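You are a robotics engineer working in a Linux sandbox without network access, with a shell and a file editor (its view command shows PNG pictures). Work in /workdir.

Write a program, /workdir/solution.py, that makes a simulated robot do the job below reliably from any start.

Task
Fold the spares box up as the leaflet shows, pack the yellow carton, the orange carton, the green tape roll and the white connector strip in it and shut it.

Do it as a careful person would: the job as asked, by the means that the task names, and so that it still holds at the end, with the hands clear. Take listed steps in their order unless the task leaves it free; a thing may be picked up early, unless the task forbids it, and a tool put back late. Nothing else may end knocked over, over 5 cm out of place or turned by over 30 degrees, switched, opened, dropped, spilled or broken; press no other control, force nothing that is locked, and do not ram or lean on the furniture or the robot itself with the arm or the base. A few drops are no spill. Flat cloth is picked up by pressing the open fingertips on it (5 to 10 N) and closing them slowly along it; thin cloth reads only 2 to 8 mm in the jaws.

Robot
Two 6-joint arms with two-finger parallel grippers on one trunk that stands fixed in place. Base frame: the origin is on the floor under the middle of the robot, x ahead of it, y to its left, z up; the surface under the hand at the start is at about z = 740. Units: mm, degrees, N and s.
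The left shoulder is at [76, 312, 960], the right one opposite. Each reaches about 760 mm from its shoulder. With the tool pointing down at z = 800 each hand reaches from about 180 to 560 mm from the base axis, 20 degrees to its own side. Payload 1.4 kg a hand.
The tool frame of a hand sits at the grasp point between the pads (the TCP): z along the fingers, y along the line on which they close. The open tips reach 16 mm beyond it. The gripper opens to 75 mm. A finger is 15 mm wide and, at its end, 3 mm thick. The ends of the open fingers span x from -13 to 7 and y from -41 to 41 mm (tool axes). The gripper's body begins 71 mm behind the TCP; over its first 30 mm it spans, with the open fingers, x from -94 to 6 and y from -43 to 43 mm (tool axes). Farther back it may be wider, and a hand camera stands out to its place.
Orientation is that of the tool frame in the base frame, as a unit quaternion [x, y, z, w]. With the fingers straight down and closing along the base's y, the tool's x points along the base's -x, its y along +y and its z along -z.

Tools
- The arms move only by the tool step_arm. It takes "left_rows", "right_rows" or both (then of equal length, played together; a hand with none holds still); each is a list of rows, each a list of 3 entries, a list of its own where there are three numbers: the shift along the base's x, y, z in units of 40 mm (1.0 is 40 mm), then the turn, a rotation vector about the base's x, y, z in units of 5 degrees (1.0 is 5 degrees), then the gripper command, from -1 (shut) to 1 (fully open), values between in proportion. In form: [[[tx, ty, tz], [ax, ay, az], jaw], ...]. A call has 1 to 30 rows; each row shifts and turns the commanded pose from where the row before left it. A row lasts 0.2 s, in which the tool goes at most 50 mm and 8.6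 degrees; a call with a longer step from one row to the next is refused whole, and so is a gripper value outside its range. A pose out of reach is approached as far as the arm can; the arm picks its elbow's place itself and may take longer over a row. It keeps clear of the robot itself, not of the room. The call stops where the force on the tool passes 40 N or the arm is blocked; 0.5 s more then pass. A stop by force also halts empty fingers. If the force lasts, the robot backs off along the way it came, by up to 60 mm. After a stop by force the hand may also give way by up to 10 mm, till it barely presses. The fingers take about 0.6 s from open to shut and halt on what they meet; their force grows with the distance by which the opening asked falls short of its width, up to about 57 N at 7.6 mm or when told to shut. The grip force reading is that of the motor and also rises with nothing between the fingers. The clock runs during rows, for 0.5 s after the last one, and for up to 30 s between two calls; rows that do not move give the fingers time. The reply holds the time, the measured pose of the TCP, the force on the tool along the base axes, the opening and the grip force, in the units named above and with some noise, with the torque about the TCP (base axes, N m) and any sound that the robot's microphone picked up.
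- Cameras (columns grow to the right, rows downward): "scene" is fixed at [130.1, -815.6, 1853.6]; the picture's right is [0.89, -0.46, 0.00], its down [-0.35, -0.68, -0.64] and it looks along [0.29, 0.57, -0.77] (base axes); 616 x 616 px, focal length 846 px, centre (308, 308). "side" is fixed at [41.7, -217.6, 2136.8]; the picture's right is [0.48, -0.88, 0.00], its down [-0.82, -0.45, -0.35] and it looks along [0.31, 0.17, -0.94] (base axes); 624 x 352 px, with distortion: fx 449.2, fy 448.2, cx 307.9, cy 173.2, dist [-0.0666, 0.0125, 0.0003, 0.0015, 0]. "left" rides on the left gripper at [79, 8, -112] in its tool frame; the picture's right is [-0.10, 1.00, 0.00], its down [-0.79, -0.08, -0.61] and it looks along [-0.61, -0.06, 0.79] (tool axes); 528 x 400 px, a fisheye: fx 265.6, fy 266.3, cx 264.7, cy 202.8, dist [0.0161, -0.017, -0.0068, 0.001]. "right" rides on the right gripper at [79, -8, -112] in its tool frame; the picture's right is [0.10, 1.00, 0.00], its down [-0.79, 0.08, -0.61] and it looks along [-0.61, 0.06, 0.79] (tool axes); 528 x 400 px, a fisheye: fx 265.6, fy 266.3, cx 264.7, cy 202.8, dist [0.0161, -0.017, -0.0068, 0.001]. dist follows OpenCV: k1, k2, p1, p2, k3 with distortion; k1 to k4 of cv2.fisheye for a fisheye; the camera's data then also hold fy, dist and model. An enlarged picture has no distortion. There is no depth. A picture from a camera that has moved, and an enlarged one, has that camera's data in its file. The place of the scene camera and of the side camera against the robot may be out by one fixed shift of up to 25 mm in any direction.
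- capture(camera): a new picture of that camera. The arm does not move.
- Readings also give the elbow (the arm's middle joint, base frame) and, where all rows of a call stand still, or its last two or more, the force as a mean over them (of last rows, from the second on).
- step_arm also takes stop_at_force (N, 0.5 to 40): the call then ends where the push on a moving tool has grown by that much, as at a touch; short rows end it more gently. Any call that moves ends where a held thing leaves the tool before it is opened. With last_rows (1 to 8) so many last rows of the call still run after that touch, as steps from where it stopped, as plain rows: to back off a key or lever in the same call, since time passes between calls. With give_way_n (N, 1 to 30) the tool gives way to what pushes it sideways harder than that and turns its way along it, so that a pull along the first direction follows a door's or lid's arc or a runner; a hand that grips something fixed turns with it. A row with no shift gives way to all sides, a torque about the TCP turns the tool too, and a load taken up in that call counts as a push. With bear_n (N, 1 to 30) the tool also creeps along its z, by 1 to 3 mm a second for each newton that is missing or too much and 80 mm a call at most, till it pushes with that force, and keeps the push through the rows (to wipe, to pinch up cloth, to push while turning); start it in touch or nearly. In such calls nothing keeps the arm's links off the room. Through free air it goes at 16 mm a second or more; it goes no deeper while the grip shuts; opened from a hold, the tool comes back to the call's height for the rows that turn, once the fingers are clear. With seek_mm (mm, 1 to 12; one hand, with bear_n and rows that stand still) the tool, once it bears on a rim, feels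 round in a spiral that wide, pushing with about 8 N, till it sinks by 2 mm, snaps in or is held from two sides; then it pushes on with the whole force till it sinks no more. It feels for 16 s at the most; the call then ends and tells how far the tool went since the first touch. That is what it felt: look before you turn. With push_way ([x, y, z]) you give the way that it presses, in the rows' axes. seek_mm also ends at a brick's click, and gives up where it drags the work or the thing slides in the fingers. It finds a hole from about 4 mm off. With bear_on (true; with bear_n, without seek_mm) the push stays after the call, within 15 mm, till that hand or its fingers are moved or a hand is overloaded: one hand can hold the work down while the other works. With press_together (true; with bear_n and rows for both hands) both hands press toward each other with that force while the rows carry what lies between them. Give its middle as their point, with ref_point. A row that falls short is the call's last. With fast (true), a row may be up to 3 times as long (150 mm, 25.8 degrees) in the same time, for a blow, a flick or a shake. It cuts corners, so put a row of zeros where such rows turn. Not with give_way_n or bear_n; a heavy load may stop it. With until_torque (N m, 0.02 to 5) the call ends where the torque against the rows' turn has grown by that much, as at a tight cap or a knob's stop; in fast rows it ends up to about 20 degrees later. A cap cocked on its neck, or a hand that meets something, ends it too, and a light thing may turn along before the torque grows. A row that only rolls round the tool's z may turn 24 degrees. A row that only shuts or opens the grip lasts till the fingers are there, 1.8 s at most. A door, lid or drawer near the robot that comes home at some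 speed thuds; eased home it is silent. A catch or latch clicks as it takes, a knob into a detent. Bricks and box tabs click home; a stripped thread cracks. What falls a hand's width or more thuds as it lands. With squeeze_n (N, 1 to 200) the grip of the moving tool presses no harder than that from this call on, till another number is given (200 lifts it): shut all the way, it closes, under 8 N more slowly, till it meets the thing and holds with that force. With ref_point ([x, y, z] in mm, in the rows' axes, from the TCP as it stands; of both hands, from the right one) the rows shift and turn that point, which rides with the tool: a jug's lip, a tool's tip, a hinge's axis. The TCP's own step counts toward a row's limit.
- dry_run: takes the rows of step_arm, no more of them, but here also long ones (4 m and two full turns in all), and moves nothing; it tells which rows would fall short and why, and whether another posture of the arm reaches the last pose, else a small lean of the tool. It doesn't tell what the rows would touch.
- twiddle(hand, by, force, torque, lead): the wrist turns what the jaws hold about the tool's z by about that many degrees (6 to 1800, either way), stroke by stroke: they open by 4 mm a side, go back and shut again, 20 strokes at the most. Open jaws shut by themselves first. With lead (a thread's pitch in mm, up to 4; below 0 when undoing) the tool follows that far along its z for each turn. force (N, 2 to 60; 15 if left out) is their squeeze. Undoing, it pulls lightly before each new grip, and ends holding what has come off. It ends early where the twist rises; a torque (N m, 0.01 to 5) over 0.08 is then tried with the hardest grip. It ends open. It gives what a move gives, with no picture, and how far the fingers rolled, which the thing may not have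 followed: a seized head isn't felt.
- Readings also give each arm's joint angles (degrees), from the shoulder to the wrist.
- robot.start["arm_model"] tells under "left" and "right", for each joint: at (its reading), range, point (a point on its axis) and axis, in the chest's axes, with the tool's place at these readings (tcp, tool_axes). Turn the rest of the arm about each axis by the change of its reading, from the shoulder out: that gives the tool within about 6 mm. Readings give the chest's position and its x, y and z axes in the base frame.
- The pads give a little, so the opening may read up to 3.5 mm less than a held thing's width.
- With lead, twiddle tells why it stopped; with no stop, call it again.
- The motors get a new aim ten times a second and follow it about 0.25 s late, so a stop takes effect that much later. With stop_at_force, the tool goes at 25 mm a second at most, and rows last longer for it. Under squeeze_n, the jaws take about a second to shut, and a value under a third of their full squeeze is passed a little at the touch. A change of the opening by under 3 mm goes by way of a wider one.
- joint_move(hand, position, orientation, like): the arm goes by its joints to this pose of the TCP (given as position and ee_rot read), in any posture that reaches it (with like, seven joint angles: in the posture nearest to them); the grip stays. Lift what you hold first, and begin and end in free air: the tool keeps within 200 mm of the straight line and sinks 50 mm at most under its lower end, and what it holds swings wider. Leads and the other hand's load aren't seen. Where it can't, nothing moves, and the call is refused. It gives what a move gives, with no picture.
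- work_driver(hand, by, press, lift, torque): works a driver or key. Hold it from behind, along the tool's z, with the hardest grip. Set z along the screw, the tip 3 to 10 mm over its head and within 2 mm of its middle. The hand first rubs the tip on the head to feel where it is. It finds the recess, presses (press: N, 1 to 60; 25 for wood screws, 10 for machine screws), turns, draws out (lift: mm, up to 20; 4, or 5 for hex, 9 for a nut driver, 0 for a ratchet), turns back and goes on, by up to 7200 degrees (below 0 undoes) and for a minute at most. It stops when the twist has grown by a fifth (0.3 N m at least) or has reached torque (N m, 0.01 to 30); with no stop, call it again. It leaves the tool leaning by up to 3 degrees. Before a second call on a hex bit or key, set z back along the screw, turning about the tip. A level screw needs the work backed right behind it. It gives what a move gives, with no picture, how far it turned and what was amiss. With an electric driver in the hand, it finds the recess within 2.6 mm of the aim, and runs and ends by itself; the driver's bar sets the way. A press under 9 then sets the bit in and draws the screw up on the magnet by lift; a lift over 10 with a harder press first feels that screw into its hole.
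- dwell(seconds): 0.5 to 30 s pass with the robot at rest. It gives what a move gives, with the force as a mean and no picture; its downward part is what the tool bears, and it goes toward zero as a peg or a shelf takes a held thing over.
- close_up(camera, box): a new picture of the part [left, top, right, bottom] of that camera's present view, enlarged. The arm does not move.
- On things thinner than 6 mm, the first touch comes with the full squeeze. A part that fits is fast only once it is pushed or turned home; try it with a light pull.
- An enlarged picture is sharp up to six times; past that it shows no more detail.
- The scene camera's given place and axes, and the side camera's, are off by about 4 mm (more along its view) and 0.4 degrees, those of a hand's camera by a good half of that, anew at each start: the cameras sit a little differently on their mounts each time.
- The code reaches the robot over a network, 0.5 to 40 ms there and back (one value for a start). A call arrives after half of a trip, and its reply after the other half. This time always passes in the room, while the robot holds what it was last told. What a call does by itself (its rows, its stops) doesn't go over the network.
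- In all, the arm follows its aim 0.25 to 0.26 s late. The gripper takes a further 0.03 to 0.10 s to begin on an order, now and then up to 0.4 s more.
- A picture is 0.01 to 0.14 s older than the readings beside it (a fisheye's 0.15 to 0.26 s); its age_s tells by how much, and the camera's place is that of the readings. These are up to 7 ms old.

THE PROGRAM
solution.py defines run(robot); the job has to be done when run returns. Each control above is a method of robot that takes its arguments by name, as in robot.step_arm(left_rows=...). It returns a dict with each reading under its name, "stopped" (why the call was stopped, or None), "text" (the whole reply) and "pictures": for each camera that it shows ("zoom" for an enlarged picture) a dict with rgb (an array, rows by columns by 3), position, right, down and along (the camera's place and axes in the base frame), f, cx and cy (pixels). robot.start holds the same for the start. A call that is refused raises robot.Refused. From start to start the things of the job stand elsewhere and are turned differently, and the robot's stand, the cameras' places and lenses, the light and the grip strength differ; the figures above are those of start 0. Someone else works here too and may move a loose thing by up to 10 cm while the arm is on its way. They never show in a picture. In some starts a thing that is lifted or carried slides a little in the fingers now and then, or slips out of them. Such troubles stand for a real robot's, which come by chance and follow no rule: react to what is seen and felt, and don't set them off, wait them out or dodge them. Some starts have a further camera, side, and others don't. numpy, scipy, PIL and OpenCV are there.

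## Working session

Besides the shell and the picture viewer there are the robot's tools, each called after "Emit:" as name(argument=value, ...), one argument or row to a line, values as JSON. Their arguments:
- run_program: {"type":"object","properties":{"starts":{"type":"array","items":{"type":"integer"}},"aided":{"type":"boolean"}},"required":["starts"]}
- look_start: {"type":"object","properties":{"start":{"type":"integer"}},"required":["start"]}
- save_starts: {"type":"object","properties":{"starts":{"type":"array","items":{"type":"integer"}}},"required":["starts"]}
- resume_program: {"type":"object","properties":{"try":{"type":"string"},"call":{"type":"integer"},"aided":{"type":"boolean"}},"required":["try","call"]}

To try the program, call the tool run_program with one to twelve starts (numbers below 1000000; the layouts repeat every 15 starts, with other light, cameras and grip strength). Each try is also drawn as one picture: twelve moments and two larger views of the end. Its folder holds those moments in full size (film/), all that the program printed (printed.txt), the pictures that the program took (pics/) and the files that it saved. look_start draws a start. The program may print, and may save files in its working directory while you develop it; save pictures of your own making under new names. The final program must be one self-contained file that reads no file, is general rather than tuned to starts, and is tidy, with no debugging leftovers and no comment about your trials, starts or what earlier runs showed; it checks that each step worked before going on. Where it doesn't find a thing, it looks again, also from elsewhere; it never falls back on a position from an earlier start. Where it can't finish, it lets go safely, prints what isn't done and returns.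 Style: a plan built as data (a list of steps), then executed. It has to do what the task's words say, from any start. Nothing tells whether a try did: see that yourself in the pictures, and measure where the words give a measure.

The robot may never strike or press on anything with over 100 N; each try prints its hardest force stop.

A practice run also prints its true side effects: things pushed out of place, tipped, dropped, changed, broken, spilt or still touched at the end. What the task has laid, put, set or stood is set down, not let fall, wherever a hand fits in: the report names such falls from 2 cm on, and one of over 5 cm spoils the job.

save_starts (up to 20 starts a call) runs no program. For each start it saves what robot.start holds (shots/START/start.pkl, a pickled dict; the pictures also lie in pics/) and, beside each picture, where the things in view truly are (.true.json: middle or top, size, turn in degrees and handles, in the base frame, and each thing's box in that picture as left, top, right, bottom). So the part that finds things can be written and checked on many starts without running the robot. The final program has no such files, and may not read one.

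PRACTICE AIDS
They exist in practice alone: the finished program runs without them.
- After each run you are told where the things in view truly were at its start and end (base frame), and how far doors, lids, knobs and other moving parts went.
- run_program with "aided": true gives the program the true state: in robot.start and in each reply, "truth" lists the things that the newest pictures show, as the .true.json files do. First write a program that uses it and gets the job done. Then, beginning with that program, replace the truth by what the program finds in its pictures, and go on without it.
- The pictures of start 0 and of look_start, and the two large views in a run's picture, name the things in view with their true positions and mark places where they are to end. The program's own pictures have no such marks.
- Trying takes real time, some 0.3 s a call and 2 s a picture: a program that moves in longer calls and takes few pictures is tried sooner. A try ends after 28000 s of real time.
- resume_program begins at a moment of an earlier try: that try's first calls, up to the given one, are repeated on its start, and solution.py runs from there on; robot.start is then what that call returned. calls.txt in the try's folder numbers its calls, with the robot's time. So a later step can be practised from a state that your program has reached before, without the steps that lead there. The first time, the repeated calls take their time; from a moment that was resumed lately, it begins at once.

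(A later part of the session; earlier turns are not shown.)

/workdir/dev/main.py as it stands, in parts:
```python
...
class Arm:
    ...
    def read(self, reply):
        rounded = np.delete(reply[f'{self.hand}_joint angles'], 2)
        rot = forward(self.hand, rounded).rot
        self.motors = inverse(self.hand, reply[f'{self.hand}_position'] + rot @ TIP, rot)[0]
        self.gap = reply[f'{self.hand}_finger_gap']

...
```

```bash
cd /workdir; cat src/60_cell*
```

```text
# ---------------------------------------------------------------- the workplace

# A leg is a run of poses in the box frame, the options to move with, a pause after it, whether
# it is for the helping hand, the folds with which that hand then looks for the box, and how near
# to the last pose the hand has to get.
Leg = namedtuple('Leg', 'poses options pause helping sees within', defaults=({}, 0, False, {}, math.inf))
# A way is one manner of doing something; each hand's first pose in it lies in free air. It names
# the panels that may be touched, the angles that it should leave the folded panels at, those of
# the panels that move along, and whether the other hand has to hold the blank down.
Way = namedtuple('Way', 'merit legs touches folds moves held', defaults=({}, {}, False))
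Choice = namedtuple('Choice', 'hand way hold')
SETTLE = -1
HOLD_FORCE = 14
HOLD_BEND = 6.5  # a resting joint that gives way much more than this counts as blocked


def manner(hand, way):
    """What ways have in common that go about the same fold in much the same posture."""
    return hand, *way.folds, len(way.legs), *np.rint(1.5 * way.legs[0].poses[0].rot[:2, 0])


class Cell:
    """The robot with all that it knows of the table."""

    def __init__(self, robot):
        self.robot = robot
        self.belief = Belief()
        self.arms = {hand: Arm(self, hand, robot.start) for hand in SIDE}
        self.table = None
        self.loose = {}  # places of the spares on the table
        self.packed = {}  # places of the spares in the box, in its frame
        self.handled = set()  # the spares that a hand has had
        self.holder = None
        self.overviews = Counter()
        self.letdowns = Counter()  # how often each manner fell short
        self.in_work = ()  # panels that were handled and have not been seen since
        self.earlier = None  # the belief from before that, in case the handling came to nothing

    def call(self, name, **arguments):
        reply = getattr(self.robot, name)(**arguments)
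        if 'left_position' in reply:
            for arm in self.arms.values():
                arm.read(reply)
        return reply

    # ------------------------------------------------------------ looking

    def picture(self, hand):
        picture = self.call('capture', camera=hand)['pictures'][hand]
        return View(picture, hand, self.arms[hand].motors, self.arms[hand].way)

    def note_spare(self, name, views, least):
        """Take a spare's place from the picture that shows it best. False if none shows it that well."""
        box = self.belief.place
        known = self.spares(box).get(name)
        quality, place = max((found for view in views for found in find_spare(view, name)
                              if known is None or length((found[1] - known)[:2]) < 130),
                             key=lambda found: found[0], default=(0, box))
        within = (place - box) @ rz(box[2])
        inside = abs(within[:2]).max() < 80
        if quality < least or not (name in self.handled if inside else name not in self.packed):
            return False
        self.forget_spare(name)
        (self.packed if inside else self.loose)[name] = within if inside else place
        return True

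    def note_spares(self, views):
        for name in SPARES:
            self.note_spare(name, views, 2.5 if name in self.missing() else 5)

    def missing(self):
        return [name for name in SPARES if name not in self.loose and name not in self.packed]

    def account_for_spares(self):
        if self.missing():
            raise Failed(f'the {self.missing()[0]} is not to be seen')

    def forget_spare(self, name):
        self.loose.pop(name, None)
        self.packed.pop(name, None)

    def look(self, hand, share=0.5):
        """Whether that share of the box's edges is found from where the hand is."""
        view = self.picture(hand)
        matched = self.belief.update(view, share=share)
        if matched:
            self.note_spares([view])
        return matched

    def overview(self, hand):
        """Pictures of the hand's half of the table, from high above and each time from elsewhere."""
        aside, turned = ((0, 1), (-50, -1), (35, 0.4), (-25, -0.5))[self.overviews[hand] % 4]
        self.overviews[hand] += 1
        self.arms[OTHER[hand]].park()
        for x, y, roll in ((390, 440, 75), (400, 300, -70), (340, 200, 0), (380, 90, 70), (340, -10, -20)):
            point = np.array([x, (y + aside) * SIDE[hand], TABLE])
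            pose = Pose(point, rz(bearing(hand, point) + roll * turned * SIDE[hand]) @ DOWN, JAW_OPEN)
            if self.arms[hand].visit(pose, 215, 200):
                yield self.picture(hand)
        self.arms[hand].park()

    def survey(self):
        """Find the flat blank and the spares, and map the table."""
        for arm in self.arms.values():
            arm.travel(arm.rest_pose(), 200)
        views = [view for hand in SIDE for view in self.overview(hand)]
        self.belief = find_blank(views)
        self.note_spares(views)
        self.account_for_spares()
        self.table = Table(views, rim_points(self.belief.frames())
                           + [spare_rim(*spare) for spare in self.loose.items()])

    def viewpoints(self, hand, name):
        """Poses from which the hand's camera tells the panel's angle, the nearest first."""
        frames, rot = self.belief.frames(), self.arms[hand].goal.rot
        point, normal = rim_points(frames)[NUMBER[name]].mean(0), frames[0][NUMBER[name]][:, 2]
        inward = normal * (1, 1, 0) / max(length(normal[:2]), 0.1)
        offset = np.interp(atan(length(normal[:2]), normal[2]), (35, 75, 99, 100, 125), (-70, 70, 90, -70, 0))
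        now = np.clip(wrap(atan(-rot[1, 0], -rot[0, 0]) - bearing(hand, point)), -100, 100)
        rolls = sorted((0, 45, -45, 90, -90), key=lambda roll: abs(abs(roll - now) - 50))
        for back, (roll, above) in itertools.product(range(0, 301, 60), zip((now, *rolls), (10, 30, 30, 50, 50, 70))):
            rot = rz(bearing(hand, point) + roll) @ DOWN
            shift = inward * (offset - 79 * inward @ rot[:, 0]) - back * rz(bearing(hand, point))[:, 0]
            with contextlib.suppress(Failed):
                pose = raised(hand, Pose(point + shift, rot, JAW_OPEN), self.safe_height() + above)
                if ((pose.tip - point) @ rot[:, 0] > -40 and self.room_for(hand, pose) > 5
                        and self.arms[hand].route(pose, self.safe_height())):
                    yield pose

    def _sighted(self, hand):
        """The belief that agrees best with a clear picture of the panels in work."""
        name = self.in_work[-1] if self.in_work else 'base'
        for pose in itertools.islice(self.viewpoints(hand, name), 12):
            self.arms[hand].travel(pose)
            view = self.picture(hand)
            rivals = copy.deepcopy([self.belief, self.earlier])
            best = max((belief for belief in rivals if belief and belief.find_anew(view, self.in_work)),
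                       key=lambda belief: belief.agreement(view) + 10 * (belief is rivals[0]), default=None)
            if best and best.shows(view, self.in_work):
                return best
        raise Failed(f'the {name} is not to be seen')

    def inspect(self, hand):
        """Find the box anew with the panels that were handled, and look again after a surprise."""
        if self.holder != OTHER[hand]:
            self.arms[OTHER[hand]].park()
        for _ in range(2):
            self.belief, self.earlier = self._sighted(hand), self.belief
            if abs(self.belief.angles - self.earlier.angles).max() < 16:
                break
        self.earlier, self.in_work = None, ()

    def reassess(self):
        """See how the box stands after a mishap, with the nearer hand first."""
        hand = 'left' if self.belief.place[1] > 0 else 'right'
        try:
            self.inspect(hand)
        except Failed:
            self.arms[hand].park()
            self.inspect(OTHER[hand])

    # ------------------------------------------------------------ room to move

    def safe_height(self):
        if 'lid' in self.in_work:
            return 245
        return max(np.vstack(rim_points(self.belief.frames()))[:, 2].max() - TABLE, 35) + 40

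    def room_for(self, hand, pose):
        """How far an arm on its way is from the robot itself and from tall things."""
        balls = pose_balls(hand, pose)
        return min(shelf_clearance(balls) + 2, clearance(balls, self.arms[OTHER[hand]].balls()) - 5,
                   self.table.clearance(balls) if self.table else math.inf)

    def spares(self, box):
        """The places of all spares with the box at the given one."""
        return {**self.loose, **{name: box + rz(box[2]) @ place for name, place in self.packed.items()}}

    def room_round(self, balls, spares):
        return min([self.table.clearance(balls)]
                   + [clearance(balls, spare_balls(*spare)) for spare in spares.items()])

    def _overhang(self, frames):
        """By how much the box hangs too far over the table's edge."""
        rims = rim_points(frames)
        return -min(self.table.margin(rims[NUMBER['base']]) + 10, self.table.margin(rims[NUMBER['lid']]) + 60)

    def _room_at(self, place):
        """Below zero, the box would meet something at that place or hang too far over the edge."""
        frames = panel_frames(place, self.belief.angles)
        points = np.pad(np.vstack(rim_points(frames)), ((0, 0), (0, 1)))
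        return min(self.room_round(points, self.loose) - 5, -self._overhang(frames))

    def sweep(self, hand, poses, frames, touches, need):
        """Least margin of the arm in the poses and the balls that it fills; None if too tight."""
        postures, least = [], 30
        for pose in poses:
            q, margin = inverse(hand, pose.tip, pose.rot)
            least = min(least, margin)
            if least < need:
                return None
            postures.append((q, pose.gap))
        balls = np.vstack([arm_balls(hand, *posture) for posture in postures])
        body = balls[balls[:, 3] > FINGER_BALLS[0, 3]]
        others = [name not in touches for name in PANELS]
        spares = {name: place for name, place in self.loose.items() if name not in touches}
        least = min(least, shelf_clearance(balls), self.room_round(balls, spares),
                    self.table.margin(balls[balls[:, 2] < TABLE + 9]) - 3,
                    (body[:, 2] - body[:, 3]).min() - TABLE,
                    panel_clearance(frames, body)[others].min() + 4,
                    (panel_clearance(frames, balls[balls[:, 2] > TABLE + 18])[others].min() - 3) * 2 + need)
        return (least, balls) if least >= need else None

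    def _holds(self, hand, place):
        """Poses in which shut fingers pin down a panel that lies flat."""
        rots, _ = self.belief.frames()
        spots = {'lid': ((0, 190), (0, 245), (55, 160), (-55, 160), (55, 260), (-55, 260)), 'base': ((0, 0),),
                 'front wall': ((0, -110),), 'inner wall': ((0, -160),)}
        for (lean, aside), name, roll in itertools.product(
                ((15, 0), (30, 0), (15, 25), (30, 25), (42, 0), (42, 20), (55, 0)), spots,
                (0, 85, -85)):
            for spot in spots[name] if rots[NUMBER[name]][2, 2] > cos(5) else ():
                tip = at_place(np.array([*spot, TABLE + CARD + 2]), place)
                yield Pose(tip, rz(bearing(hand, tip)) @ ry(-lean) @ rx(-aside * SIDE[hand])
                           @ rz(roll) @ DOWN, 0)

    def _rehearse(self, hand, way, place, frames, need):
        """Least margin of the way and the balls that its main hand fills; None if too tight."""
        sweeps, now = [], {}
        for helping, user in enumerate((hand, OTHER[hand])):
            legs = [leg for leg in way.legs if leg.helping == helping]
            if legs:
                now[user] = legs[0].poses[0]
                ends = [now[user]] + [leg.poses[-1] for leg in legs]
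                sweeps.append(self.sweep(user, (placed(pose, place) for pose in ends), frames,
                                         way.touches, need))
                if not sweeps[-1] or not self.can_leave(user, placed(now[user], place)):
                    return None
        for leg in way.legs if len(now) > 1 else ():
            now[OTHER[hand] if leg.helping else hand] = leg.poses[-1]
            if clearance(*(pose_balls(user, placed(now[user], place)) for user in SIDE)) < need:
                return None
        if any(inverse(OTHER[hand] if leg.helping else hand, *placed(pose, place)[:2])[1] < need - 2
               for leg in way.legs for pose in leg.poses[:-1]):
            return None
        return min(sweep[0] for sweep in sweeps), sweeps[0][1]

    def can_leave(self, hand, pose):
        with contextlib.suppress(Failed):
            return self.table.clearance(pose_balls(hand, raised(hand, pose, self.safe_height() + 10))) > 0
        return False

    def _best(self, ways, place, need):
        """The best choice of hand, way and hold with the box at that place, or None."""
        frames, found = panel_frames(place, self.belief.angles), []

        @functools.cache
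        def holds(hand):
            sweeps = ((pose, self.sweep(hand, [pose], frames, (), need + 4)) for pose in self._holds(hand, place))
            waiting = pose_balls(OTHER[hand], self.arms[OTHER[hand]].rest_pose())
            return [(pose, sweep[1], 30 + need) for pose, sweep in sweeps if sweep and clearance(sweep[1], waiting) > 15]

        for hand, way in itertools.product(SIDE, ways):
            sweep = self._rehearse(hand, way, place, frames, need)
            if sweep:
                cost = 20 * (hand == self.holder) + 12 * self.letdowns[manner(hand, way)]
                found.append((way.merit + sweep[0] - cost, hand, way, sweep[1]))
        for _, hand, way, balls in sorted(found, key=lambda entry: -entry[0]):
            other = self.arms[OTHER[hand]]
            if not way.held:
                return Choice(hand, way, None)
            present = [(other.goal, other.balls(), 25)] if self.holder == other.hand else []
            for hold, filled, room in present + holds(other.hand):
                if (clearance(balls, filled) > room
                        and panel_clearance(frames, filled)[[NUMBER[name] for name in way.folds]].min() > 40):
                    return Choice(hand, way, hold)
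        return None

    # ------------------------------------------------------------ acting on the box

    def hold(self, hand, pose):
        arm = self.arms[hand]
        arm.travel(pose._replace(tip=pose.tip + 12 * UP))
        give = abs(joint_torques(forward(hand, arm.motors), pose.tip, UP) / JOINT_STIFFNESS).max()
        arm.work(pose, pose._replace(force=-min(HOLD_FORCE, HOLD_BEND / give) * UP), speed=15)
        self.holder = hand

    def let_go(self):
        if self.holder:
            arm, self.holder = self.arms[self.holder], None
            light = arm.goal._replace(force=np.zeros(3))
            arm.work(light, light._replace(tip=light.tip + 25 * UP), speed=40)
            arm.park()

    def park(self):
        """Take both hands away, the holding one last."""
        for hand in sorted(SIDE, key=lambda hand: hand == self.holder):
            if hand == self.holder:
                self.let_go()
            self.arms[hand].park()

    def approach(self, choice):
        """Bring the hands into place. False if the box turns out to be elsewhere."""
        arm, other = self.arms[choice.hand], self.arms[OTHER[choice.hand]]
        place = self.belief.place
        if choice.hold is not other.goal:
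            if self.holder or choice.hold:
                self.arms[OTHER[self.holder or other.hand]].park()
            self.let_go()
            if choice.hold:
                self.hold(other.hand, choice.hold)
            else:
                other.park()
        self.belief.expect_place(place, 5)
        firsts = {other if leg.helping else arm: leg.poses[0] for leg in reversed(choice.way.legs)}
        if other in firsts:
            arm.park()
        for (user, pose), share in zip(firsts.items(), (0.5, 0.25)):
            user.travel(placed(pose, place))
            if not self.look(user.hand, share):
                self.inspect(user.hand)
                return False
        return length((self.belief.place - place) * (1, 1, 3)) < 20

    def follow(self, hand, legs, place):
        for leg in legs:
            arm = self.arms[OTHER[hand] if leg.helping else hand]
            move = arm.drive if 'most' in leg.options else arm.move if 'jolts' in leg.options else arm.work
            move(*(placed(pose, place) for pose in leg.poses), **leg.options)
            if length(arm.pose().tip - arm.goal.tip) > leg.within:
                raise Failed('the card does not give way')
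            if leg.pause == SETTLE:
                arm.settle()
            elif leg.pause:
                self.call('dwell', seconds=leg.pause)
            if leg.sees:
                self.belief.expect_place(place, 8)
                for name, angle in leg.sees.items():
                    self.belief.expect_angle(name, angle, 5)
                if not self.look(arm.hand):
                    raise Failed('the box does not stand as it should')
                place = self.belief.place

    def _carry_out(self, choice, goal=None):
        """Go the chosen way and see what came of it. False if the box was not where it was thought."""
        hand, way, _ = choice
        self.letdowns[manner(hand, way)] += 1
        if not self.approach(choice):
            self.letdowns[manner(hand, way)] -= 0.5
            return False
        self.in_work, self.earlier = tuple(way.folds), copy.deepcopy(self.belief)
        try:
            self.follow(hand, way.legs, self.belief.place)
        finally:
            for name, angle in {**way.moves, **way.folds}.items():
                spread = np.clip(abs(angle - self.earlier.angle(name)), 4, 10)
                self.belief.expect_angle(name, angle, spread)
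                self.earlier.expect_angle(name, self.earlier.angle(name), spread)
            if goal is not None:
                self.belief.expect_place(goal, 8)
        expected = {name: self.belief.bend(name) for name in way.folds}
        self.inspect(hand)
        self.letdowns[manner(hand, way)] -= all(self.belief.bend(name) > expected[name] - 12 for name in expected)
        return True

    def perform(self, ways):
        """Do one of the ways, first moving the box if none is open. False if there is no place for it."""
        for _ in range(6):
            choice = self._best(ways, self.belief.place, 5)
            if ((choice is None or self._overhang(self.belief.frames()) > 12)
                    and self.slide_box(lambda place: self._best(ways, place, 10))):
                continue
            if choice is None or self._carry_out(choice):
                return choice is not None
        raise Failed('the box does not come within reach')

    def slide_box(self, suits):
        """Slide the box to the nearest place that suits. False if there is none."""
        start = self.belief.place
        if not slide_ways(self.belief, start):
            return False
        tightest = min(0, self._room_at(start) - 3)
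        steps = np.array(list(itertools.product(range(-160, 101, 20), range(-300, 301, 30), range(-48, 49, 8))))
        for step in sorted(steps, key=lambda step: length(step * (1, 1, 2.5))):
            goal = start + step
            if (self._room_at(goal) >= 0 and suits(goal)
                    and all(self._room_at(place) >= tightest for place in np.linspace(start, goal, 8))):
                choice = self._best(slide_ways(self.belief, goal), start, 4)
                if choice:
                    self._carry_out(choice, goal)
                    return True
        return False
```

```bash
cd /workdir; cp dev/main.py solution.py; python3 -c "import ast;ast.parse(open('solution.py').read())"; cat src/30_blank*; cat dev/wrap.py
```

```text
# ---------------------------------------------------------------- the blank
# Box frame: the origin lies on the table under the middle of the base, u runs across the
# box, v from the front wall to the lid. A place is (x, y, direction of u).

CARD = 2.8
Panel = namedtuple('Panel', 'parent crease outward outline')


def _mirrored(outline):
    return [(-u, v) for u, v in reversed(outline)]


def _build_panels():
    panels = {}
    for name, parent, crease, outward, half in (
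            ('base', None, 0, 1, [(86.5, -81.5), (86.5, 81.5)]),
            ('front wall', 'base', -81.5, -1, [(87.2, -130), (87.2, -81.5)]),
            ('wall top', 'front wall', -130, -1, [(83.7, -137), (83.7, -130)]),
            ('inner wall', 'wall top', -137, -1,
             [(29.8, -182.3), (32.5, -185.3), (62, -185.3), (64.8, -182.3), (80.3, -182.3),
              (83.5, -137)]),
            ('back wall', 'base', 81.5, 1, [(86.5, 81.5), (86.5, 129.7)]),
            ('lid', 'back wall', 129.7, 1, [(82.7, 129.7), (82.7, 283)]),
            ('lid flap', 'lid', 283, 1, [(77, 283), (66, 322)])):
        panels[name] = Panel(parent, (0, crease), (0, outward), np.array(half + _mirrored(half)))
    for side, s in (('right ', 1), ('left ', -1)):
        for name, parent, (u, v), (du, dv), outline in (
                ('side', 'base', (86.5, 0), (1, 0),
                 [(86.5, -78.5), (134.5, -78.5), (134.5, 78.5), (86.5, 78.5)]),
                ('front ear', side + 'side', (111, -78.3), (0, -1),
                 [(89.3, -78.3), (89.3, -138), (122.3, -138), (132.2, -118.5), (132.2, -78.3)]),
                ('back ear', side + 'side', (111, 78.3), (0, 1),
                 [(89.7, 78.3), (132.6, 78.3), (132.6, 114.5), (122.5, 133.5), (89.7, 133.5)]),
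                ('lid wing', 'lid', (81.5, 215), (1, 0),
                 [(81.5, 136), (90, 138), (96.5, 142.5), (102.5, 149), (111, 161), (122, 180),
                  (122, 262), (81.5, 276)])):
            panels[side + name] = Panel(parent, (s * u, v), (s * du, dv),
                                        np.array(outline if s > 0 else _mirrored(outline)))
    return panels


def _half_planes(outline):
    """Rows (a, b, c) with a u + b v + c <= 0 inside the outline's hull."""
    hull = cv2.convexHull(outline.astype('f4'))[:, 0].astype(float)
    step = np.roll(hull, -1, 0) - hull
    normal = step[:, ::-1] * (1, -1) / np.linalg.norm(step, axis=1)[:, None]
    return np.c_[normal, -(normal * hull).sum(1)]


def _edge_points(spacing=5):
    """Points round the panels: panel number, u, v, direction, and the crease's number if on one."""
    slot = [(29.3, -77.5), (29.3, -73), (65.5, -73), (65.5, -77.5)]
    outlines = [panel.outline.astype('f4') for panel in PANELS.values()]
    rows = []
    for number, outline in [*enumerate(outlines), (0, np.array(slot)), (0, np.array(_mirrored(slot)))]:
        for start, end in zip(outline, np.roll(outline, -1, 0)):
            way, count = (end - start) / length(end - start), int(length(end - start) / spacing)
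            for i in range(count):
                point = start + (end - start) * (i + 0.5) / count
                beside = (point[0] + way[1] / 2, point[1] - way[0] / 2)
                crease = max((max(number, k) for k, other in enumerate(outlines)
                              if k != number and cv2.pointPolygonTest(other, beside, False) >= 0), default=0)
                if not crease or i % 2 == (number == crease):
                    rows.append([number, *point, *way, crease])
    return np.array(rows)


def _hangs_on(name, ancestor):
    return name is not None and (name == ancestor or _hangs_on(PANELS[name].parent, ancestor))


PANELS = _build_panels()
NUMBER = {name: number for number, name in enumerate(PANELS)}
CARRIED = np.array([[_hangs_on(name, by) for by in PANELS] for name in PANELS])
BOUNDS = [_half_planes(panel.outline) for panel in PANELS.values()]
RIMS = [np.linspace(panel.outline, np.roll(panel.outline, -1, 0), 6, axis=1).reshape(-1, 2)
        for panel in PANELS.values()]
EDGES = _edge_points()
EDGE_PANEL, EDGE_CREASE = EDGES[:, [0, 5]].astype(int).T


def crease_axis(panel):
    return np.array([panel.outward[1], -panel.outward[0], 0.0])


def panel_frames(place, angles, lift=(0, 0, 0)):
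    """For each panel the rotation and shift that take its flat (u, v, 0) into the room."""
    rots = [turn([lift[1], lift[2], 0]) @ rz(place[2])]
    shifts = [np.array([place[0], place[1], TABLE + CARD / 2 + lift[0]])]
    for panel, angle in list(zip(PANELS.values(), angles))[1:]:
        rot, shift = rots[NUMBER[panel.parent]], shifts[NUMBER[panel.parent]]
        fold = turn(crease_axis(panel) * angle)
        crease = np.array([*panel.crease, 0.0])
        rots.append(rot @ fold)
        shifts.append(shift + rot @ (crease - fold @ crease))
    return np.array(rots), np.array(shifts)


def cast_rays(frames, eye, points, owner):
    """For each point whether another panel hides it, and whether one lies behind it."""
    hidden = np.zeros(len(points), bool)
    backed = np.zeros(len(points), bool)
    for number, (rot, shift, bounds) in enumerate(zip(*frames, BOUNDS)):
        start, rays = (eye - shift) @ rot, (points - eye) @ rot
        part = -start[2] / (rays[:, 2] + 1e-9)
        hits = start[:2] + rays[:, :2] * part[:, None]
        met = ((hits @ bounds[:, :2].T + bounds[:, 2]).max(1) < 1) & (owner != number)
        hidden |= met & (part > 0) & (part < 0.995)
        backed |= met & (part >= 0.995)
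    return hidden, backed


def panel_clearance(frames, balls):
    """Least distance of the balls from each panel."""
    local = np.einsum('pbi,pij->pbj', balls[:, :3] - frames[1][:, None], frames[0])
    beside = np.array([(points[:, :2] @ bounds[:, :2].T + bounds[:, 2]).max(1)
                       for points, bounds in zip(local, BOUNDS)])
    return (np.hypot(np.maximum(beside, 0), local[:, :, 2]) - balls[:, 3]).min(1) - CARD / 2


def rim_points(frames):
    return [rim @ rot[:, :2].T + shift for rim, rot, shift in zip(RIMS, *frames)]

import sys,pickle,os,time,zlib
sys.path.insert(0,'/workdir/dev')
import main
from main import *
np.set_printoptions(precision=1,suppress=True,linewidth=200)
LASTV=[0]; LOG=[]; CK={}; TR={}; FRESH={}
short=lambda n:''.join(w[0] for w in n.split())
def note(r):
    if 'truth' in r:
        FRESH.clear(); FRESH.update({t['name'].replace('spares box ',''):t for t in r['truth']}); TR.update(FRESH)
_call=Cell.call
def call(s,name,**k):
    F0=getattr(s,'F',None); r=_call(s,name,**k); s.n=getattr(s,'n',0)+1; note(r); s.last=r if name!='capture' and name!='close_up' else None; s.last and s.last.pop('pictures',0); s.F={h:np.array(r[h+'_force']) for h in SIDE} if 'left_force' in r else F0
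    if name in('capture','close_up'): s.lastpic=r['pictures'].get(k['camera'])
    else:
        x=[l for l in r['text'].split('\n') if not l.startswith(('left_','right_','chest','time')) and 'joints allow' not in l and 'stops so far' not in l and 'stopped in' not in l]
        if x or r['stopped']: print('   !!',s.n,(r['stopped'] or '').replace('stopped in ','').replace(' hand)',')').split(';')[0].split('(the read')[0].replace('the force on the tool passed its limit at','force')[:70],x or '',*((F0[s.holder],s.F[s.holder]) if s.holder and r['stopped'] else ()))
    return r
Cell.call=call
def draw(rgb,B,v,S=1):
    im=cv2.resize(rgb[...,::-1],None,fx=S,fy=S,interpolation=cv2.INTER_CUBIC); B.aim(v); o=B.outline(v)
    if len(o.panel):
        f=v.edge_strength(o,1).max(1)>.09
        for p,k in zip(o.pixels,f): cv2.circle(im,tuple(int(x) for x in ((p+.5)*S-.5)*16),20,(255,255,0) if k else (0,0,255),-1,cv2.LINE_AA,4)
    return im
_pic=Cell.picture
def picture(s,h):
    v=LASTV[0]=_pic(s,h); v.n=s.n; v.pic=s.lastpic; del s.lastpic
    if not MOCK: LOG.append(dict(n=s.n,pic=dict(v.pic,rgb=cv2.imencode('.png',v.pic['rgb'])[1]),hand=h,motors=v.motors,way=v.way,belief=pickle.dumps(s.belief),truth=dict(FRESH)))
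    return v
Cell.picture=picture
_upd=Belief.update; MOCK=[]
def update(s,v,loose=(),share=.5):
    if MOCK: return True
    ok=_upd(s,v,loose,share); LOG and LOG[-1].update(loose=loose)
    if hasattr(v,'n'):
        cv2.imwrite(f'v{v.n:04d}_{v.hand[0]}.jpg',draw(v.pic['rgb'],s,v)); s.sup=s.support(v).sum(1)
        if not ok: print('   NOFIT',v.n,s.sup)
    return ok
Belief.update=update
_shows=Belief.shows; _agr=Belief.agreement
Belief.shows=lambda s,*a:bool(MOCK) or _shows(s,*a)
Belief.agreement=lambda s,v:0 if MOCK else _agr(s,v)
def ckpt(c,tag=''):
    r=c.robot; c.robot=None; CK[c.n]=zlib.compress(pickle.dumps((c,TR)),1); c.robot=r; tag is None or (print('CK',c.n,tag) if not MOCK else print('|'+tag[5:]+'|',end=' '))
def unck(b): return pickle.loads(b if b[0]==128 else zlib.decompress(b))
def begin(robot,run=None,n=None):
    if run:
        import glob; old=pickle.load(open((glob.glob(f'/workdir/runs/{run}/ck.pkl')+glob.glob(f'/workdir/runs/{run}*/ck.pkl'))[0],'rb')); CK.update({k:v for k,v in old.items() if k<=n}); c,t=unck(old[n]); TR.update(t); c.robot=robot; c.belief.heeded=np.ones(15,bool); c.earlier=getattr(c,'earlier',None); c.letdowns=getattr(c,'letdowns',Counter()); c.overviews=getattr(c,'overviews',Counter()); c.handled=getattr(c,'handled',set(c.packed)); [setattr(a,'goal',a.goal._replace(lever=np.zeros(3))) for a in c.arms.values()]
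    else: c=Cell(robot); c.n=0
    robot.cell=c; note(robot.start); return c
def end(): pickle.dump(CK,open('ck.pkl','wb')); pickle.dump(LOG,open('log.pkl','wb'))
def state(c,t='',names=None):
    B=c.belief; b=FRESH.get('spares box')
    print(c.n,t,'%d,%d,%d'%tuple(B.place.round()),'/%d,%d,%d t%d'%(*b['centre'][:2],b['yaw'],b['tilt']) if b else '',' '.join('%s=%d/%s'%(short(n),round(B.angle(n)),'%d'%round(FRESH[n]['now']) if n in FRESH else '?') for n in (names or PANELS) if names or abs(B.angle(n))>3 or abs(FRESH.get(n,{}).get('now',0))>3),getattr(B,'sup',''))
def shot(c,tag,P=None,rad=170,cam='scene'):
    if MOCK: return
    import mot
    if cam in SIDE:
        v=_pic(c,cam); del c.lastpic; c.belief.aim(v); q=v.project(P); k=rad*266/length(P-v.eye)
        try: r=c.call('close_up',camera=cam,box=[int(x) for x in np.clip([q[0]-k,q[1]-k,q[0]+k,q[1]+k],0,[528,400]*2)]); cv2.imwrite(f'v{c.n:04d}_s{tag}.jpg',r['pictures']['zoom']['rgb'][...,::-1])
        except c.robot.Refused: print('no view',q)
        return
    p=c.fixed[cam]; P=np.r_[c.belief.place[:2],770] if P is None else P
    r=c.call('close_up',camera=cam,box=[int(x) for x in mot.zbox(p,P,rad)]); cv2.imwrite(f'v{c.n:04d}_s{tag}.jpg',r['pictures']['zoom']['rgb'][...,::-1])
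def load(run):
    L=pickle.load(open(f'/workdir/runs/{run}/log.pkl','rb'))
    for l in L: l['pic']['rgb']=cv2.imdecode(l['pic']['rgb'],1)
    return L
VERB=[0]
_follow=Cell.follow
def follow(s,h,legs,place):
    out=[]
    def spy():
      for leg in legs:
        yield leg
        a=s.arms[OTHER[h] if leg.helping else h]; d=(a.pose().tip-a.goal.tip)@rz(place[2]); gf=s.last[a.hand+'_gripper_force'] if s.last else 0
        if VERB[0]>1 and not MOCK:
            seen={}
            for cam in VERB[1:] or ['scene']: shot(s,cam[:2],np.r_[place[:2],790]+rz(place[2])[:,1]*AT[0],VERB[0],cam); seen.update(FRESH)
            FRESH.update(seen)
        if leg.pause!=SETTLE and (VERB[0] or leg.pause): out.append('g%.0f%s%s'%(a.gap,'/%.0fN'%gf if VERB[0] else '','(%d,%d,%d)'%tuple(d.round())+('F%d,%d,%d'%tuple((a.goal.force@rz(place[2])).round()) if 'most' in leg.options else '') if VERB[0] else '')+''.join(' %s%.0f'%(short(n),FRESH[n]['now']) for n in getattr(s,'watch',[]) if n in FRESH)+(' T%d'%FRESH['spares box']['tilt'] if FRESH.get('spares box',{}).get('tilt',0)>2 else ''))
    try: _follow(s,h,spy(),place)
    finally: MOCK or print(s.n,' ',h[0],' | '.join(out),end='\n' if VERB[0] else ' ')
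Cell.follow=follow; AT=[0]
_co=Cell._carry_out
NCO=[99999]
def co(s,ch,goal=None):
    NCO[0]-=1
    if NCO[0]<0: raise StopIteration
    s.watch=list(ch.way.folds); s.watch=LID[:3] if 'lid' in s.watch else FRONT+SIDES if len(s.watch)==2 and 'wall top' in ch.way.moves else FRONT[:3] if set(FRONT[:3])&set(s.watch) else s.watch
    print('[%s %s m%.0f%s]'%(ch.hand[0],short(next(iter(ch.way.folds))) if goal is None else 'slide %d,%d,%d'%tuple(goal),ch.way.merit,' held' if ch.hold else ''),end=' '); r=_co(s,ch,goal); MOCK or ckpt(s,None); return r
Cell._carry_out=co
_insp=Cell.inspect
def inspect(s,h):
    _insp(s,h)
    if not MOCK: state(s,'seen',getattr(s,'watch',0) or ['lid']); v=LASTV[0]; cv2.imwrite(f'v{v.n:04d}_{h[0]}.jpg',draw(v.pic['rgb'],s.belief,v))
Cell.inspect=inspect
_look=Cell.look
Cell.look=lambda s,*a,**k:bool(MOCK) or _look(s,*a,**k)
def fmt(p): return ','.join('%d'%x for x in np.round(p))
def tp(n): return fmt([*TR[n]['centre'][:2],TR[n]['yaw']])+' z%d t%d'%(TR[n]['centre'][2],TR[n].get('tilt',0)) if n in FRESH else '?'
_pu=main.pick_up
def pu(c,g):
    print('[%s pick %s t%d l%d s%d]'%(g.hand[0],g.name[:5],*g[2:]),end=' '); r=_pu(c,g); MOCK or print(c.n,r,'gap',c.arms[g.hand].gap,fmt(c.loose.get(g.name,[0]*3)),'/',tp(g.name),end=' '); return r
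main.pick_up=pu
_sd=main.set_down
def sd(c,g,goal,box):
    print('->','box' if box else 'table',fmt(goal),end=' '); r=_sd(c,g,goal,box)
    if MOCK: SIM[g.name]=(np.array(goal,float),box)
    else: print(c.n,fmt(c.belief.place*box+rz(c.belief.place[2]*box)@goal),'/',tp(g.name),'' if r else 'LOST')
    return r
main.set_down=sd; SIM={}
_rec=main.recover
def rec(c):
    print('\nFAILED at',c.n,sys.exc_info()[1])
    if STOP or MOCK: raise StopIteration
    _rec(c)
main.recover=rec; STOP=[]
def quiet(robot,*a,**k):
    import contextlib,traceback
    with open('trace.txt','w') as f, contextlib.redirect_stdout(f):
        try: go(robot,*a,**{'verb':{i:[1] for i in range(20)},**k})
        except Exception: print('UNDONE crash',traceback.format_exc()[-600:].replace('\n','|'))
    T=open('trace.txt').read(); print(re.findall(r'CK \d+ step \d+',T)[-1:],*re.findall(r'(?:FAILED|UNDONE).*',T),sep='\n')
def go(robot,run=None,n=None,last=99,verb={},first=None):
    c=begin(robot,run,n); t=time.time()
    if not run: c.fixed={k:{a:b for a,b in v.items()} for k,v in robot.start['pictures'].items() if k in('scene','side')}; c.step=0
    if first is not None: c.step=first
    try:
        for k in range(c.step,min(last+1,len(PLAN))):
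            VERB[:]=verb.get(k,[0]); r=attempt(c,PLAN[k]); c.step=k+1
            if r: print('UNDONE',k,r); break
            if k==0 and not MOCK: state(c,'survey',['lid']); print({n[0]:fmt(p) for n,p in c.loose.items()})
            ckpt(c,'step %d'%k+(' %.0fs'%(time.time()-t) if MOCK else '')); t=time.time()
    except StopIteration: pass
    finally: end()
    return c
def sync(c,sp=1.5):
    if MOCK: return
    for n in list(PANELS)[1:]:
        if n in FRESH: c.belief._reset(6+NUMBER[n],FRESH[n]['now'],sp)
def cheat():
    def look(s,h,loose=(),astray=0):
        v=s.picture(h); sync(s); LOG and LOG[-1].update(all=dict(TR)); s.belief.update(v); LOG and LOG[-1].update(loose=loose); return True
    Cell.look=look
def why(c,hand,way,place):
    fr=panel_frames(place,c.belief.angles); out=[]; now={}
    for leg in way.legs:
        h=OTHER[hand] if leg.helping else hand
        for p in ([leg.poses[0]] if h not in now else [])+[leg.poses[-1]]:
            p=placed(p,place); q,m=inverse(h,p.tip,p.rot); b=now[h]=arm_balls(h,q,p.gap); body=b[b[:,3]>6]; o=np.array([n not in way.touches for n in PANELS])
            pc=np.where(o,panel_clearance(fr,b[b[:,2]>758]),99); lim=np.minimum(q-JOINT_LOW,JOINT_HIGH-q)
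            d={('q%d'%(lim.argmin()+1) if lim.min()==m else 'far'):m,'shelf':shelf_clearance(b),'obst':c.room_round(b,c.loose),'edge':c.table.margin(b[b[:,2]<749])-3,'table':(body[:,2]-body[:,3]).min()-740,short(list(PANELS)[pc.argmin()]):pc.min()}
            if len(now)>1: d['arms']=clearance(*now.values())
            k=min(d,key=d.get); out.append('%s:%s%d'%(h[0],k+'=',d[k]))
    return ' '.join(out)

EACH={}
_work=Arm.work
def work(a,*p,**k):
    try: _work(a,*p,**k)
    finally:
        c=a.cell
        if EACH and not MOCK and getattr(c,'watch',0):
            place=c.belief.place; gf=c.last[a.hand+'_gripper_force'] if c.last else 0; d=(a.pose().tip-a.goal.tip)@rz(place[2]); EACH['k']=EACH.get('k',0)+1
            if EACH['k']>0 and EACH['k']%EACH.get('every',1)==0:
                shot(c,'e',np.r_[place[:2],790]+rz(place[2])[:,1]*AT[0],110,EACH['cam'])
                g=(a.goal.tip+a.goal.rot@a.goal.lever-np.r_[place[:2],740])@rz(place[2])
                print(c.n,'@%s'%fmt(g[1:]),'g%.0f/%.0f'%(a.gap,gf),'d'+fmt(d),'F'+fmt(a.goal.force@rz(place[2])),' '.join('%s%.0f'%(short(n),FRESH[n]['now']) for n in c.watch if n in FRESH))
Arm.work=work

_rs=Arm.restart
def rs(a,gap):
    if hasattr(a,'aim') and not MOCK and a.cell.holder!=a.hand and abs(a.aim-a.motors).max()>2.5: print('      lag',a.hand[0],fmt(a.aim-a.motors),'mm',fmt(forward(a.hand,a.aim).tip-forward(a.hand,a.motors).tip),'q',fmt(a.motors),'g%.0f/%.0f'%(a.gap,gap))
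    _rs(a,gap)
Arm.restart=rs
```

Emit:
run_program(
  starts=[47,50],
)

```text
start 47: the program ran to its end; ended at 1777 s after 736 calls; force stops 0; side effects: none; picture: runs/117_start47/film.png
truly, at the start (base frame, mm): spares box middle [483.0, -224.0, 741.0], turned -3.0 degrees; yellow carton middle [523.0, 201.0, 749.0], turned 176.0 degrees; spares box inside top [483.0, -223.0, 743.0], turned -3.0 degrees; orange carton middle [554.0, 128.0, 749.0], turned 44.0 degrees; green tape roll middle [410.0, 133.0, 749.0], turned 123.0 degrees; white connector strip middle [742.0, 197.0, 748.0], turned 1.0 degrees; spares box left back ear middle [377.0, -114.0, 741.0], turned to 0.0 degrees (shut 90.0, open 0.0); spares box left side middle [372.0, -219.0, 741.0], turned to 0.0 degrees (shut 90.0, open 0.0); brass thumb nut middle [355.0, 465.0, 747.0], turned -90.0 degrees; spares box left lid wing middle [392.0, -10.0, 741.0], turned to 0.0 degrees (shut 90.0, open 0.0); ring burr middle [355.0, 540.0, 752.0], turned -90.0 degrees; rusty burr middle [355.0, 375.0, 755.0], turned -90.0 degrees; spares box back wall middle [488.0, -119.0, 741.0], turned to -0.0 degrees (shut 90.0, open 0.0); spares box lid middle [492.0, -18.0, 741.0], turned to 0.0 degrees (shut 90.0, open 0.0); coffee grinder middle [495.0, 465.0, 808.0], turned -90.0 degrees; spares box left front ear middle [368.0, -326.0, 741.0], turned to -0.0 degrees (shut 90.0, open 0.0)
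truly, at the end (base frame, mm): spares box middle [392.0, -124.0, 741.0], turned 10.0 degrees; yellow carton middle [433.0, -156.0, 752.0], turned -173.0 degrees; spares box inside top [392.0, -122.0, 743.0], turned 10.0 degrees; orange carton middle [356.0, -165.0, 752.0], turned 8.0 degrees; green tape roll middle [349.0, -97.0, 752.0], turned 169.0 degrees; white connector strip middle [410.0, -74.0, 751.0], turned -170.0 degrees; rusty burr middle [355.0, 375.0, 755.0], turned -90.0 degrees; spares box left front ear middle [350.0, -211.0, 765.0], turned to 89.6 degrees (shut 90.0, open 0.0); spares box wall top middle [406.0, -201.0, 790.0], turned to 88.2 degrees (shut 90.0, open 0.0); new burr middle [400.0, 305.0, 755.0], turned -90.0 degrees; brass thumb nut middle [355.0, 465.0, 747.0], turned -90.0 degrees; spares box front wall middle [407.0, -204.0, 766.0], turned to 89.4 degrees (shut 90.0, open 0.0); spares box inner wall middle [405.0, -197.0, 766.0], turned to 90.9 degrees (shut 90.0, open 0.0); spares box lid flap middle [405.0, -193.0, 765.0], turned to 85.5 degrees (shut 90.0, open 0.0); spares box left side middle [307.0, -139.0, 766.0], turned to 90.6 degrees (shut 90.0, open 0.0); spares box left lid wing middle [314.0, -133.0, 769.0], turned to 100.6 degrees (shut 90.0, open 0.0)
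truly, parts that move: spares box left back ear turns from 90 (shut) to 0 (open) degrees: 0 at the start, -8.5 to 153.6 on the way, 89.5 at the end; spares box left side turns from 90 (shut) to 0 (open) degrees: 0 at the start, 0 to 140.1 on the way, 90.6 at the end; spares box left lid wing turns from 90 (shut) to 0 (open) degrees: 0 at the start, 0 to 170.9 on the way, 100.6 at the end; spares box back wall turns from 90 (shut) to 0 (open) degrees: -0 at the start, -6.6 to 90.9 on the way, 87.5 at the end; spares box lid turns from 90 (shut) to 0 (open) degrees: 0 at the start, -0.1 to 94.2 on the way, 94.2 at the end; spares box left front ear turns from 90 (shut) to 0 (open) degrees: -0 at the start, -8.2 to 139.9 on the way, 89.6 at the end; spares box wall top turns from 90 (shut) to 0 (open) degrees: -0 at the start, -1.1 to 97.2 on the way, 88.2 at the end; spares box front wall turns from 90 (shut) to 0 (open) degrees: -0 at the start, -0.2 to 90.6 on the way, 89.4 at the end
The box is folded, packed and shut.

start 50: the program ran to its end; ended at 1884 s after 791 calls; force stops 0; side effects: none; picture: runs/117_start50/film.png
truly, at the start (base frame, mm): spares box middle [470.0, -282.0, 741.0], turned -6.0 degrees; yellow carton middle [394.0, 245.0, 749.0], turned -91.0 degrees; spares box inside top [471.0, -280.0, 743.0], turned -6.0 degrees; orange carton middle [607.0, 140.0, 749.0], turned 73.0 degrees; green tape roll middle [311.0, 117.0, 749.0], turned -114.0 degrees; white connector strip middle [508.0, 228.0, 748.0], turned 36.0 degrees; new burr middle [400.0, 355.0, 755.0], turned -90.0 degrees; spares box left back ear middle [372.0, -165.0, 741.0], turned to 0.0 degrees (shut 90.0, open 0.0); spares box left lid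 wing middle [393.0, -63.0, 741.0], turned to 0.0 degrees (shut 90.0, open 0.0); spares box lid flap middle [503.0, 19.0, 741.0], turned to 0.0 degrees (shut 90.0, open 0.0); spares box left side middle [360.0, -270.0, 741.0], turned to 0.0 degrees (shut 90.0, open 0.0); rusty burr middle [355.0, 425.0, 755.0], turned -90.0 degrees; spares box back wall middle [482.0, -177.0, 741.0], turned to -0.0 degrees (shut 90.0, open 0.0); scrap tray middle [540.0, 350.0, 751.0], turned -90.0 degrees; spares box lid middle [493.0, -77.0, 741.0], turned to 0.0 degrees (shut 90.0, open 0.0); spares box left front ear middle [349.0, -377.0, 741.0], turned to -0.0 degrees (shut 90.0, open 0.0)
truly, at the end (base frame, mm): spares box middle [383.0, -144.0, 741.0], turned 1.0 degrees; yellow carton middle [417.0, -187.0, 752.0], turned -1.0 degrees; spares box inside top [383.0, -143.0, 743.0], turned 1.0 degrees; orange carton middle [413.0, -110.0, 752.0], turned -90.0 degrees; green tape roll middle [342.0, -96.0, 752.0], turned -176.0 degrees; spares box wall top middle [384.0, -223.0, 790.0], turned to 88.4 degrees (shut 90.0, open 0.0); spares box left front ear middle [326.0, -223.0, 766.0], turned to 89.6 degrees (shut 90.0, open 0.0); spares box front wall middle [384.0, -226.0, 766.0], turned to 89.4 degrees (shut 90.0, open 0.0); rusty burr middle [355.0, 425.0, 755.0], turned -90.0 degrees; spares box inner wall middle [384.0, -219.0, 766.0], turned to 90.7 degrees (shut 90.0, open 0.0); new burr middle [400.0, 355.0, 755.0], turned -90.0 degrees; spares box lid flap middle [384.0, -215.0, 763.0], turned to 84.8 degrees (shut 90.0, open 0.0); spares box right front ear middle [441.0, -222.0, 766.0], turned to 89.6 degrees (shut 90.0, open 0.0); spares box left side middle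 [296.0, -145.0, 766.0], turned to 89.9 degrees (shut 90.0, open 0.0); spares box left lid wing middle [303.0, -140.0, 768.0], turned to 96.1 degrees (shut 90.0, open 0.0); spares box lid middle [383.0, -137.0, 786.0], turned to 94.9 degrees (shut 90.0, open 0.0)
truly, parts that move: spares box left back ear turns from 90 (shut) to 0 (open) degrees: 0 at the start, -3.9 to 153.5 on the way, 89.4 at the end; spares box left lid wing turns from 90 (shut) to 0 (open) degrees: 0 at the start, 0 to 163.3 on the way, 96.1 at the end; spares box lid flap turns from 90 (shut) to 0 (open) degrees: 0 at the start, 0 to 127.1 on the way, 84.8 at the end; spares box left side turns from 90 (shut) to 0 (open) degrees: 0 at the start, 0 to 137.2 on the way, 89.9 at the end; spares box back wall turns from 90 (shut) to 0 (open) degrees: -0 at the start, -5.4 to 90.7 on the way, 87.6 at the end; spares box lid turns from 90 (shut) to 0 (open) degrees: 0 at the start, -0.4 to 94.9 on the way, 94.9 at the end; spares box left front ear turns from 90 (shut) to 0 (open) degrees: -0 at the start, -3.7 to 139.4 on the way, 89.6 at the end; spares box front wall turns from 90 (shut) to 0 (open) degrees: -0 at the start, -0.3 to 90.5 on the way, 89.4 at the end
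The box is folded, packed and shut.
```

View /workdir/runs/117_start47/film.png

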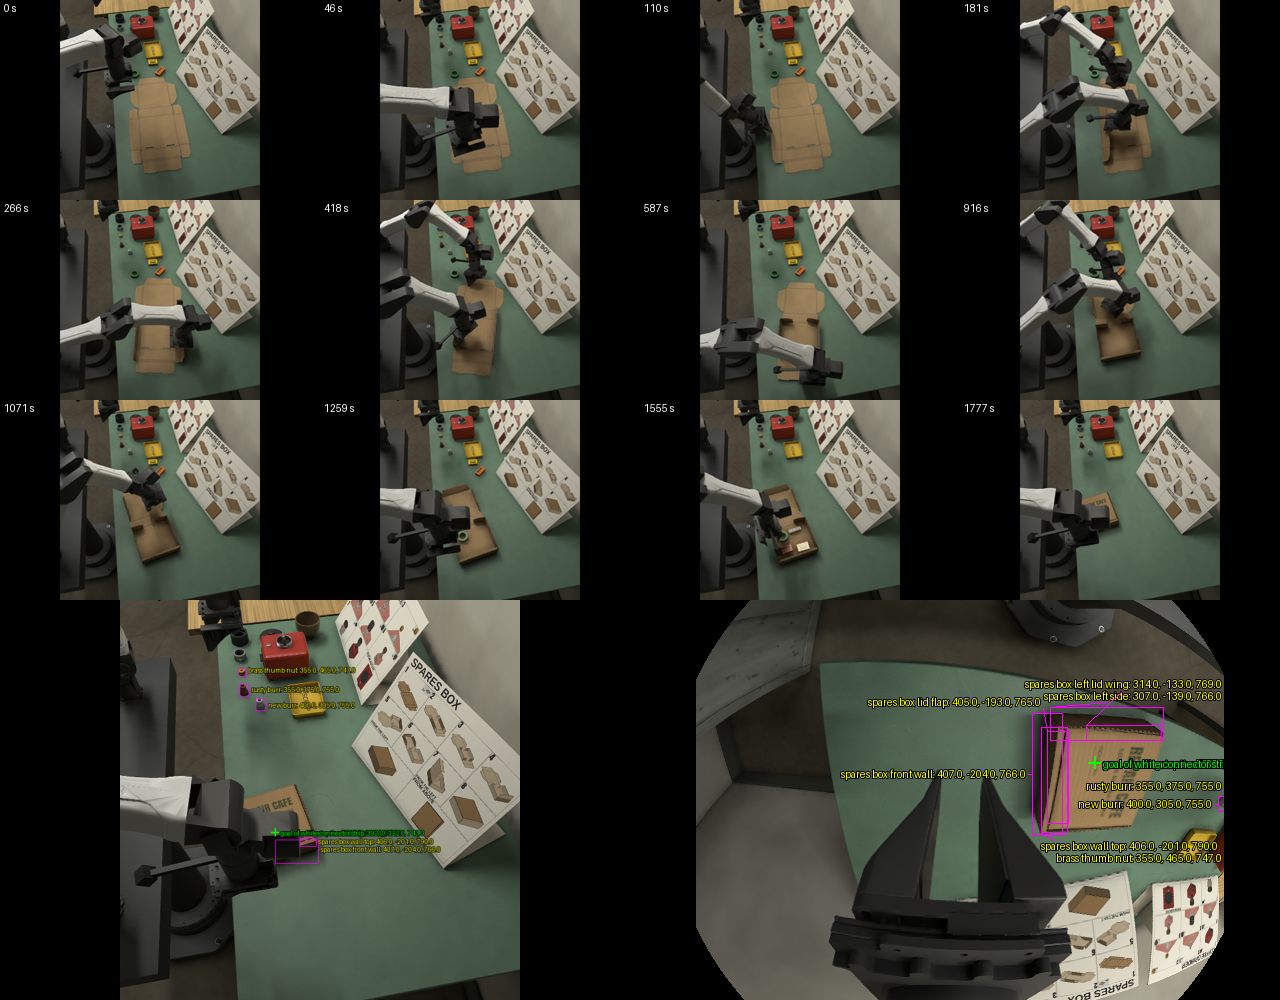

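```bash
cd /workdir/dev; cat tr.py; python3 tr.py 116:30 7 12 | cut -c1-330 | head -60; ls /workdir/runs/117_start47 /workdir/runs/117_start47/film
```

```text
# tr.py run_glob [from [to]] [-v]: compact trace
import sys,glob,re
v='-v' in sys.argv; A=[a for a in sys.argv[1:] if a!='-v']; lo=int(A[1]) if len(A)>1 else 0; hi=int(A[2]) if len(A)>2 else 1e9
for d in sorted(glob.glob(f'/workdir/runs/{A[0].replace(":","_start")}'+('' if ':' in A[0] else '*'))):
    print('==',d.split('/')[-1]); n=0; out=''
    for l in open(d+'/trace.txt'):
        m=re.search(r'(?:^|\] |CK |at |!! )(\d+) ',l); n=int(m[1]) if m else n
        if not lo<=n<=hi: continue
        if v: out+=l; continue
        if l.strip().startswith('lag') or not l.strip(): continue
        l=re.sub(r'\d+   [lr] g.*','',l); l=re.sub(r'\[[\d. ]+\]','',l); l=re.sub(r'seen \S+ /\S+ t0','',l); l=re.sub(r'!! \d+ row \d+ ','!',l); l=re.sub(r' m\d+','',l) if 0 else l
        out+=re.sub(r'\s+',' ',l).replace(' held','H')+('\n' if l.startswith(('CK','FAIL')) else '')
    print(out)
== 116_start30

/workdir/runs/117_start47:
calls.txt
film
film.png
pics
printed.txt
solution.py

/workdir/runs/117_start47/film:
00_0s.png
01_46s.png
02_110s.png
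03_181s.png
04_266s.png
05_418s.png
06_587s.png
07_916s.png
08_1071s.png
09_1259s.png
10_1555s.png
11_1777s.png
```

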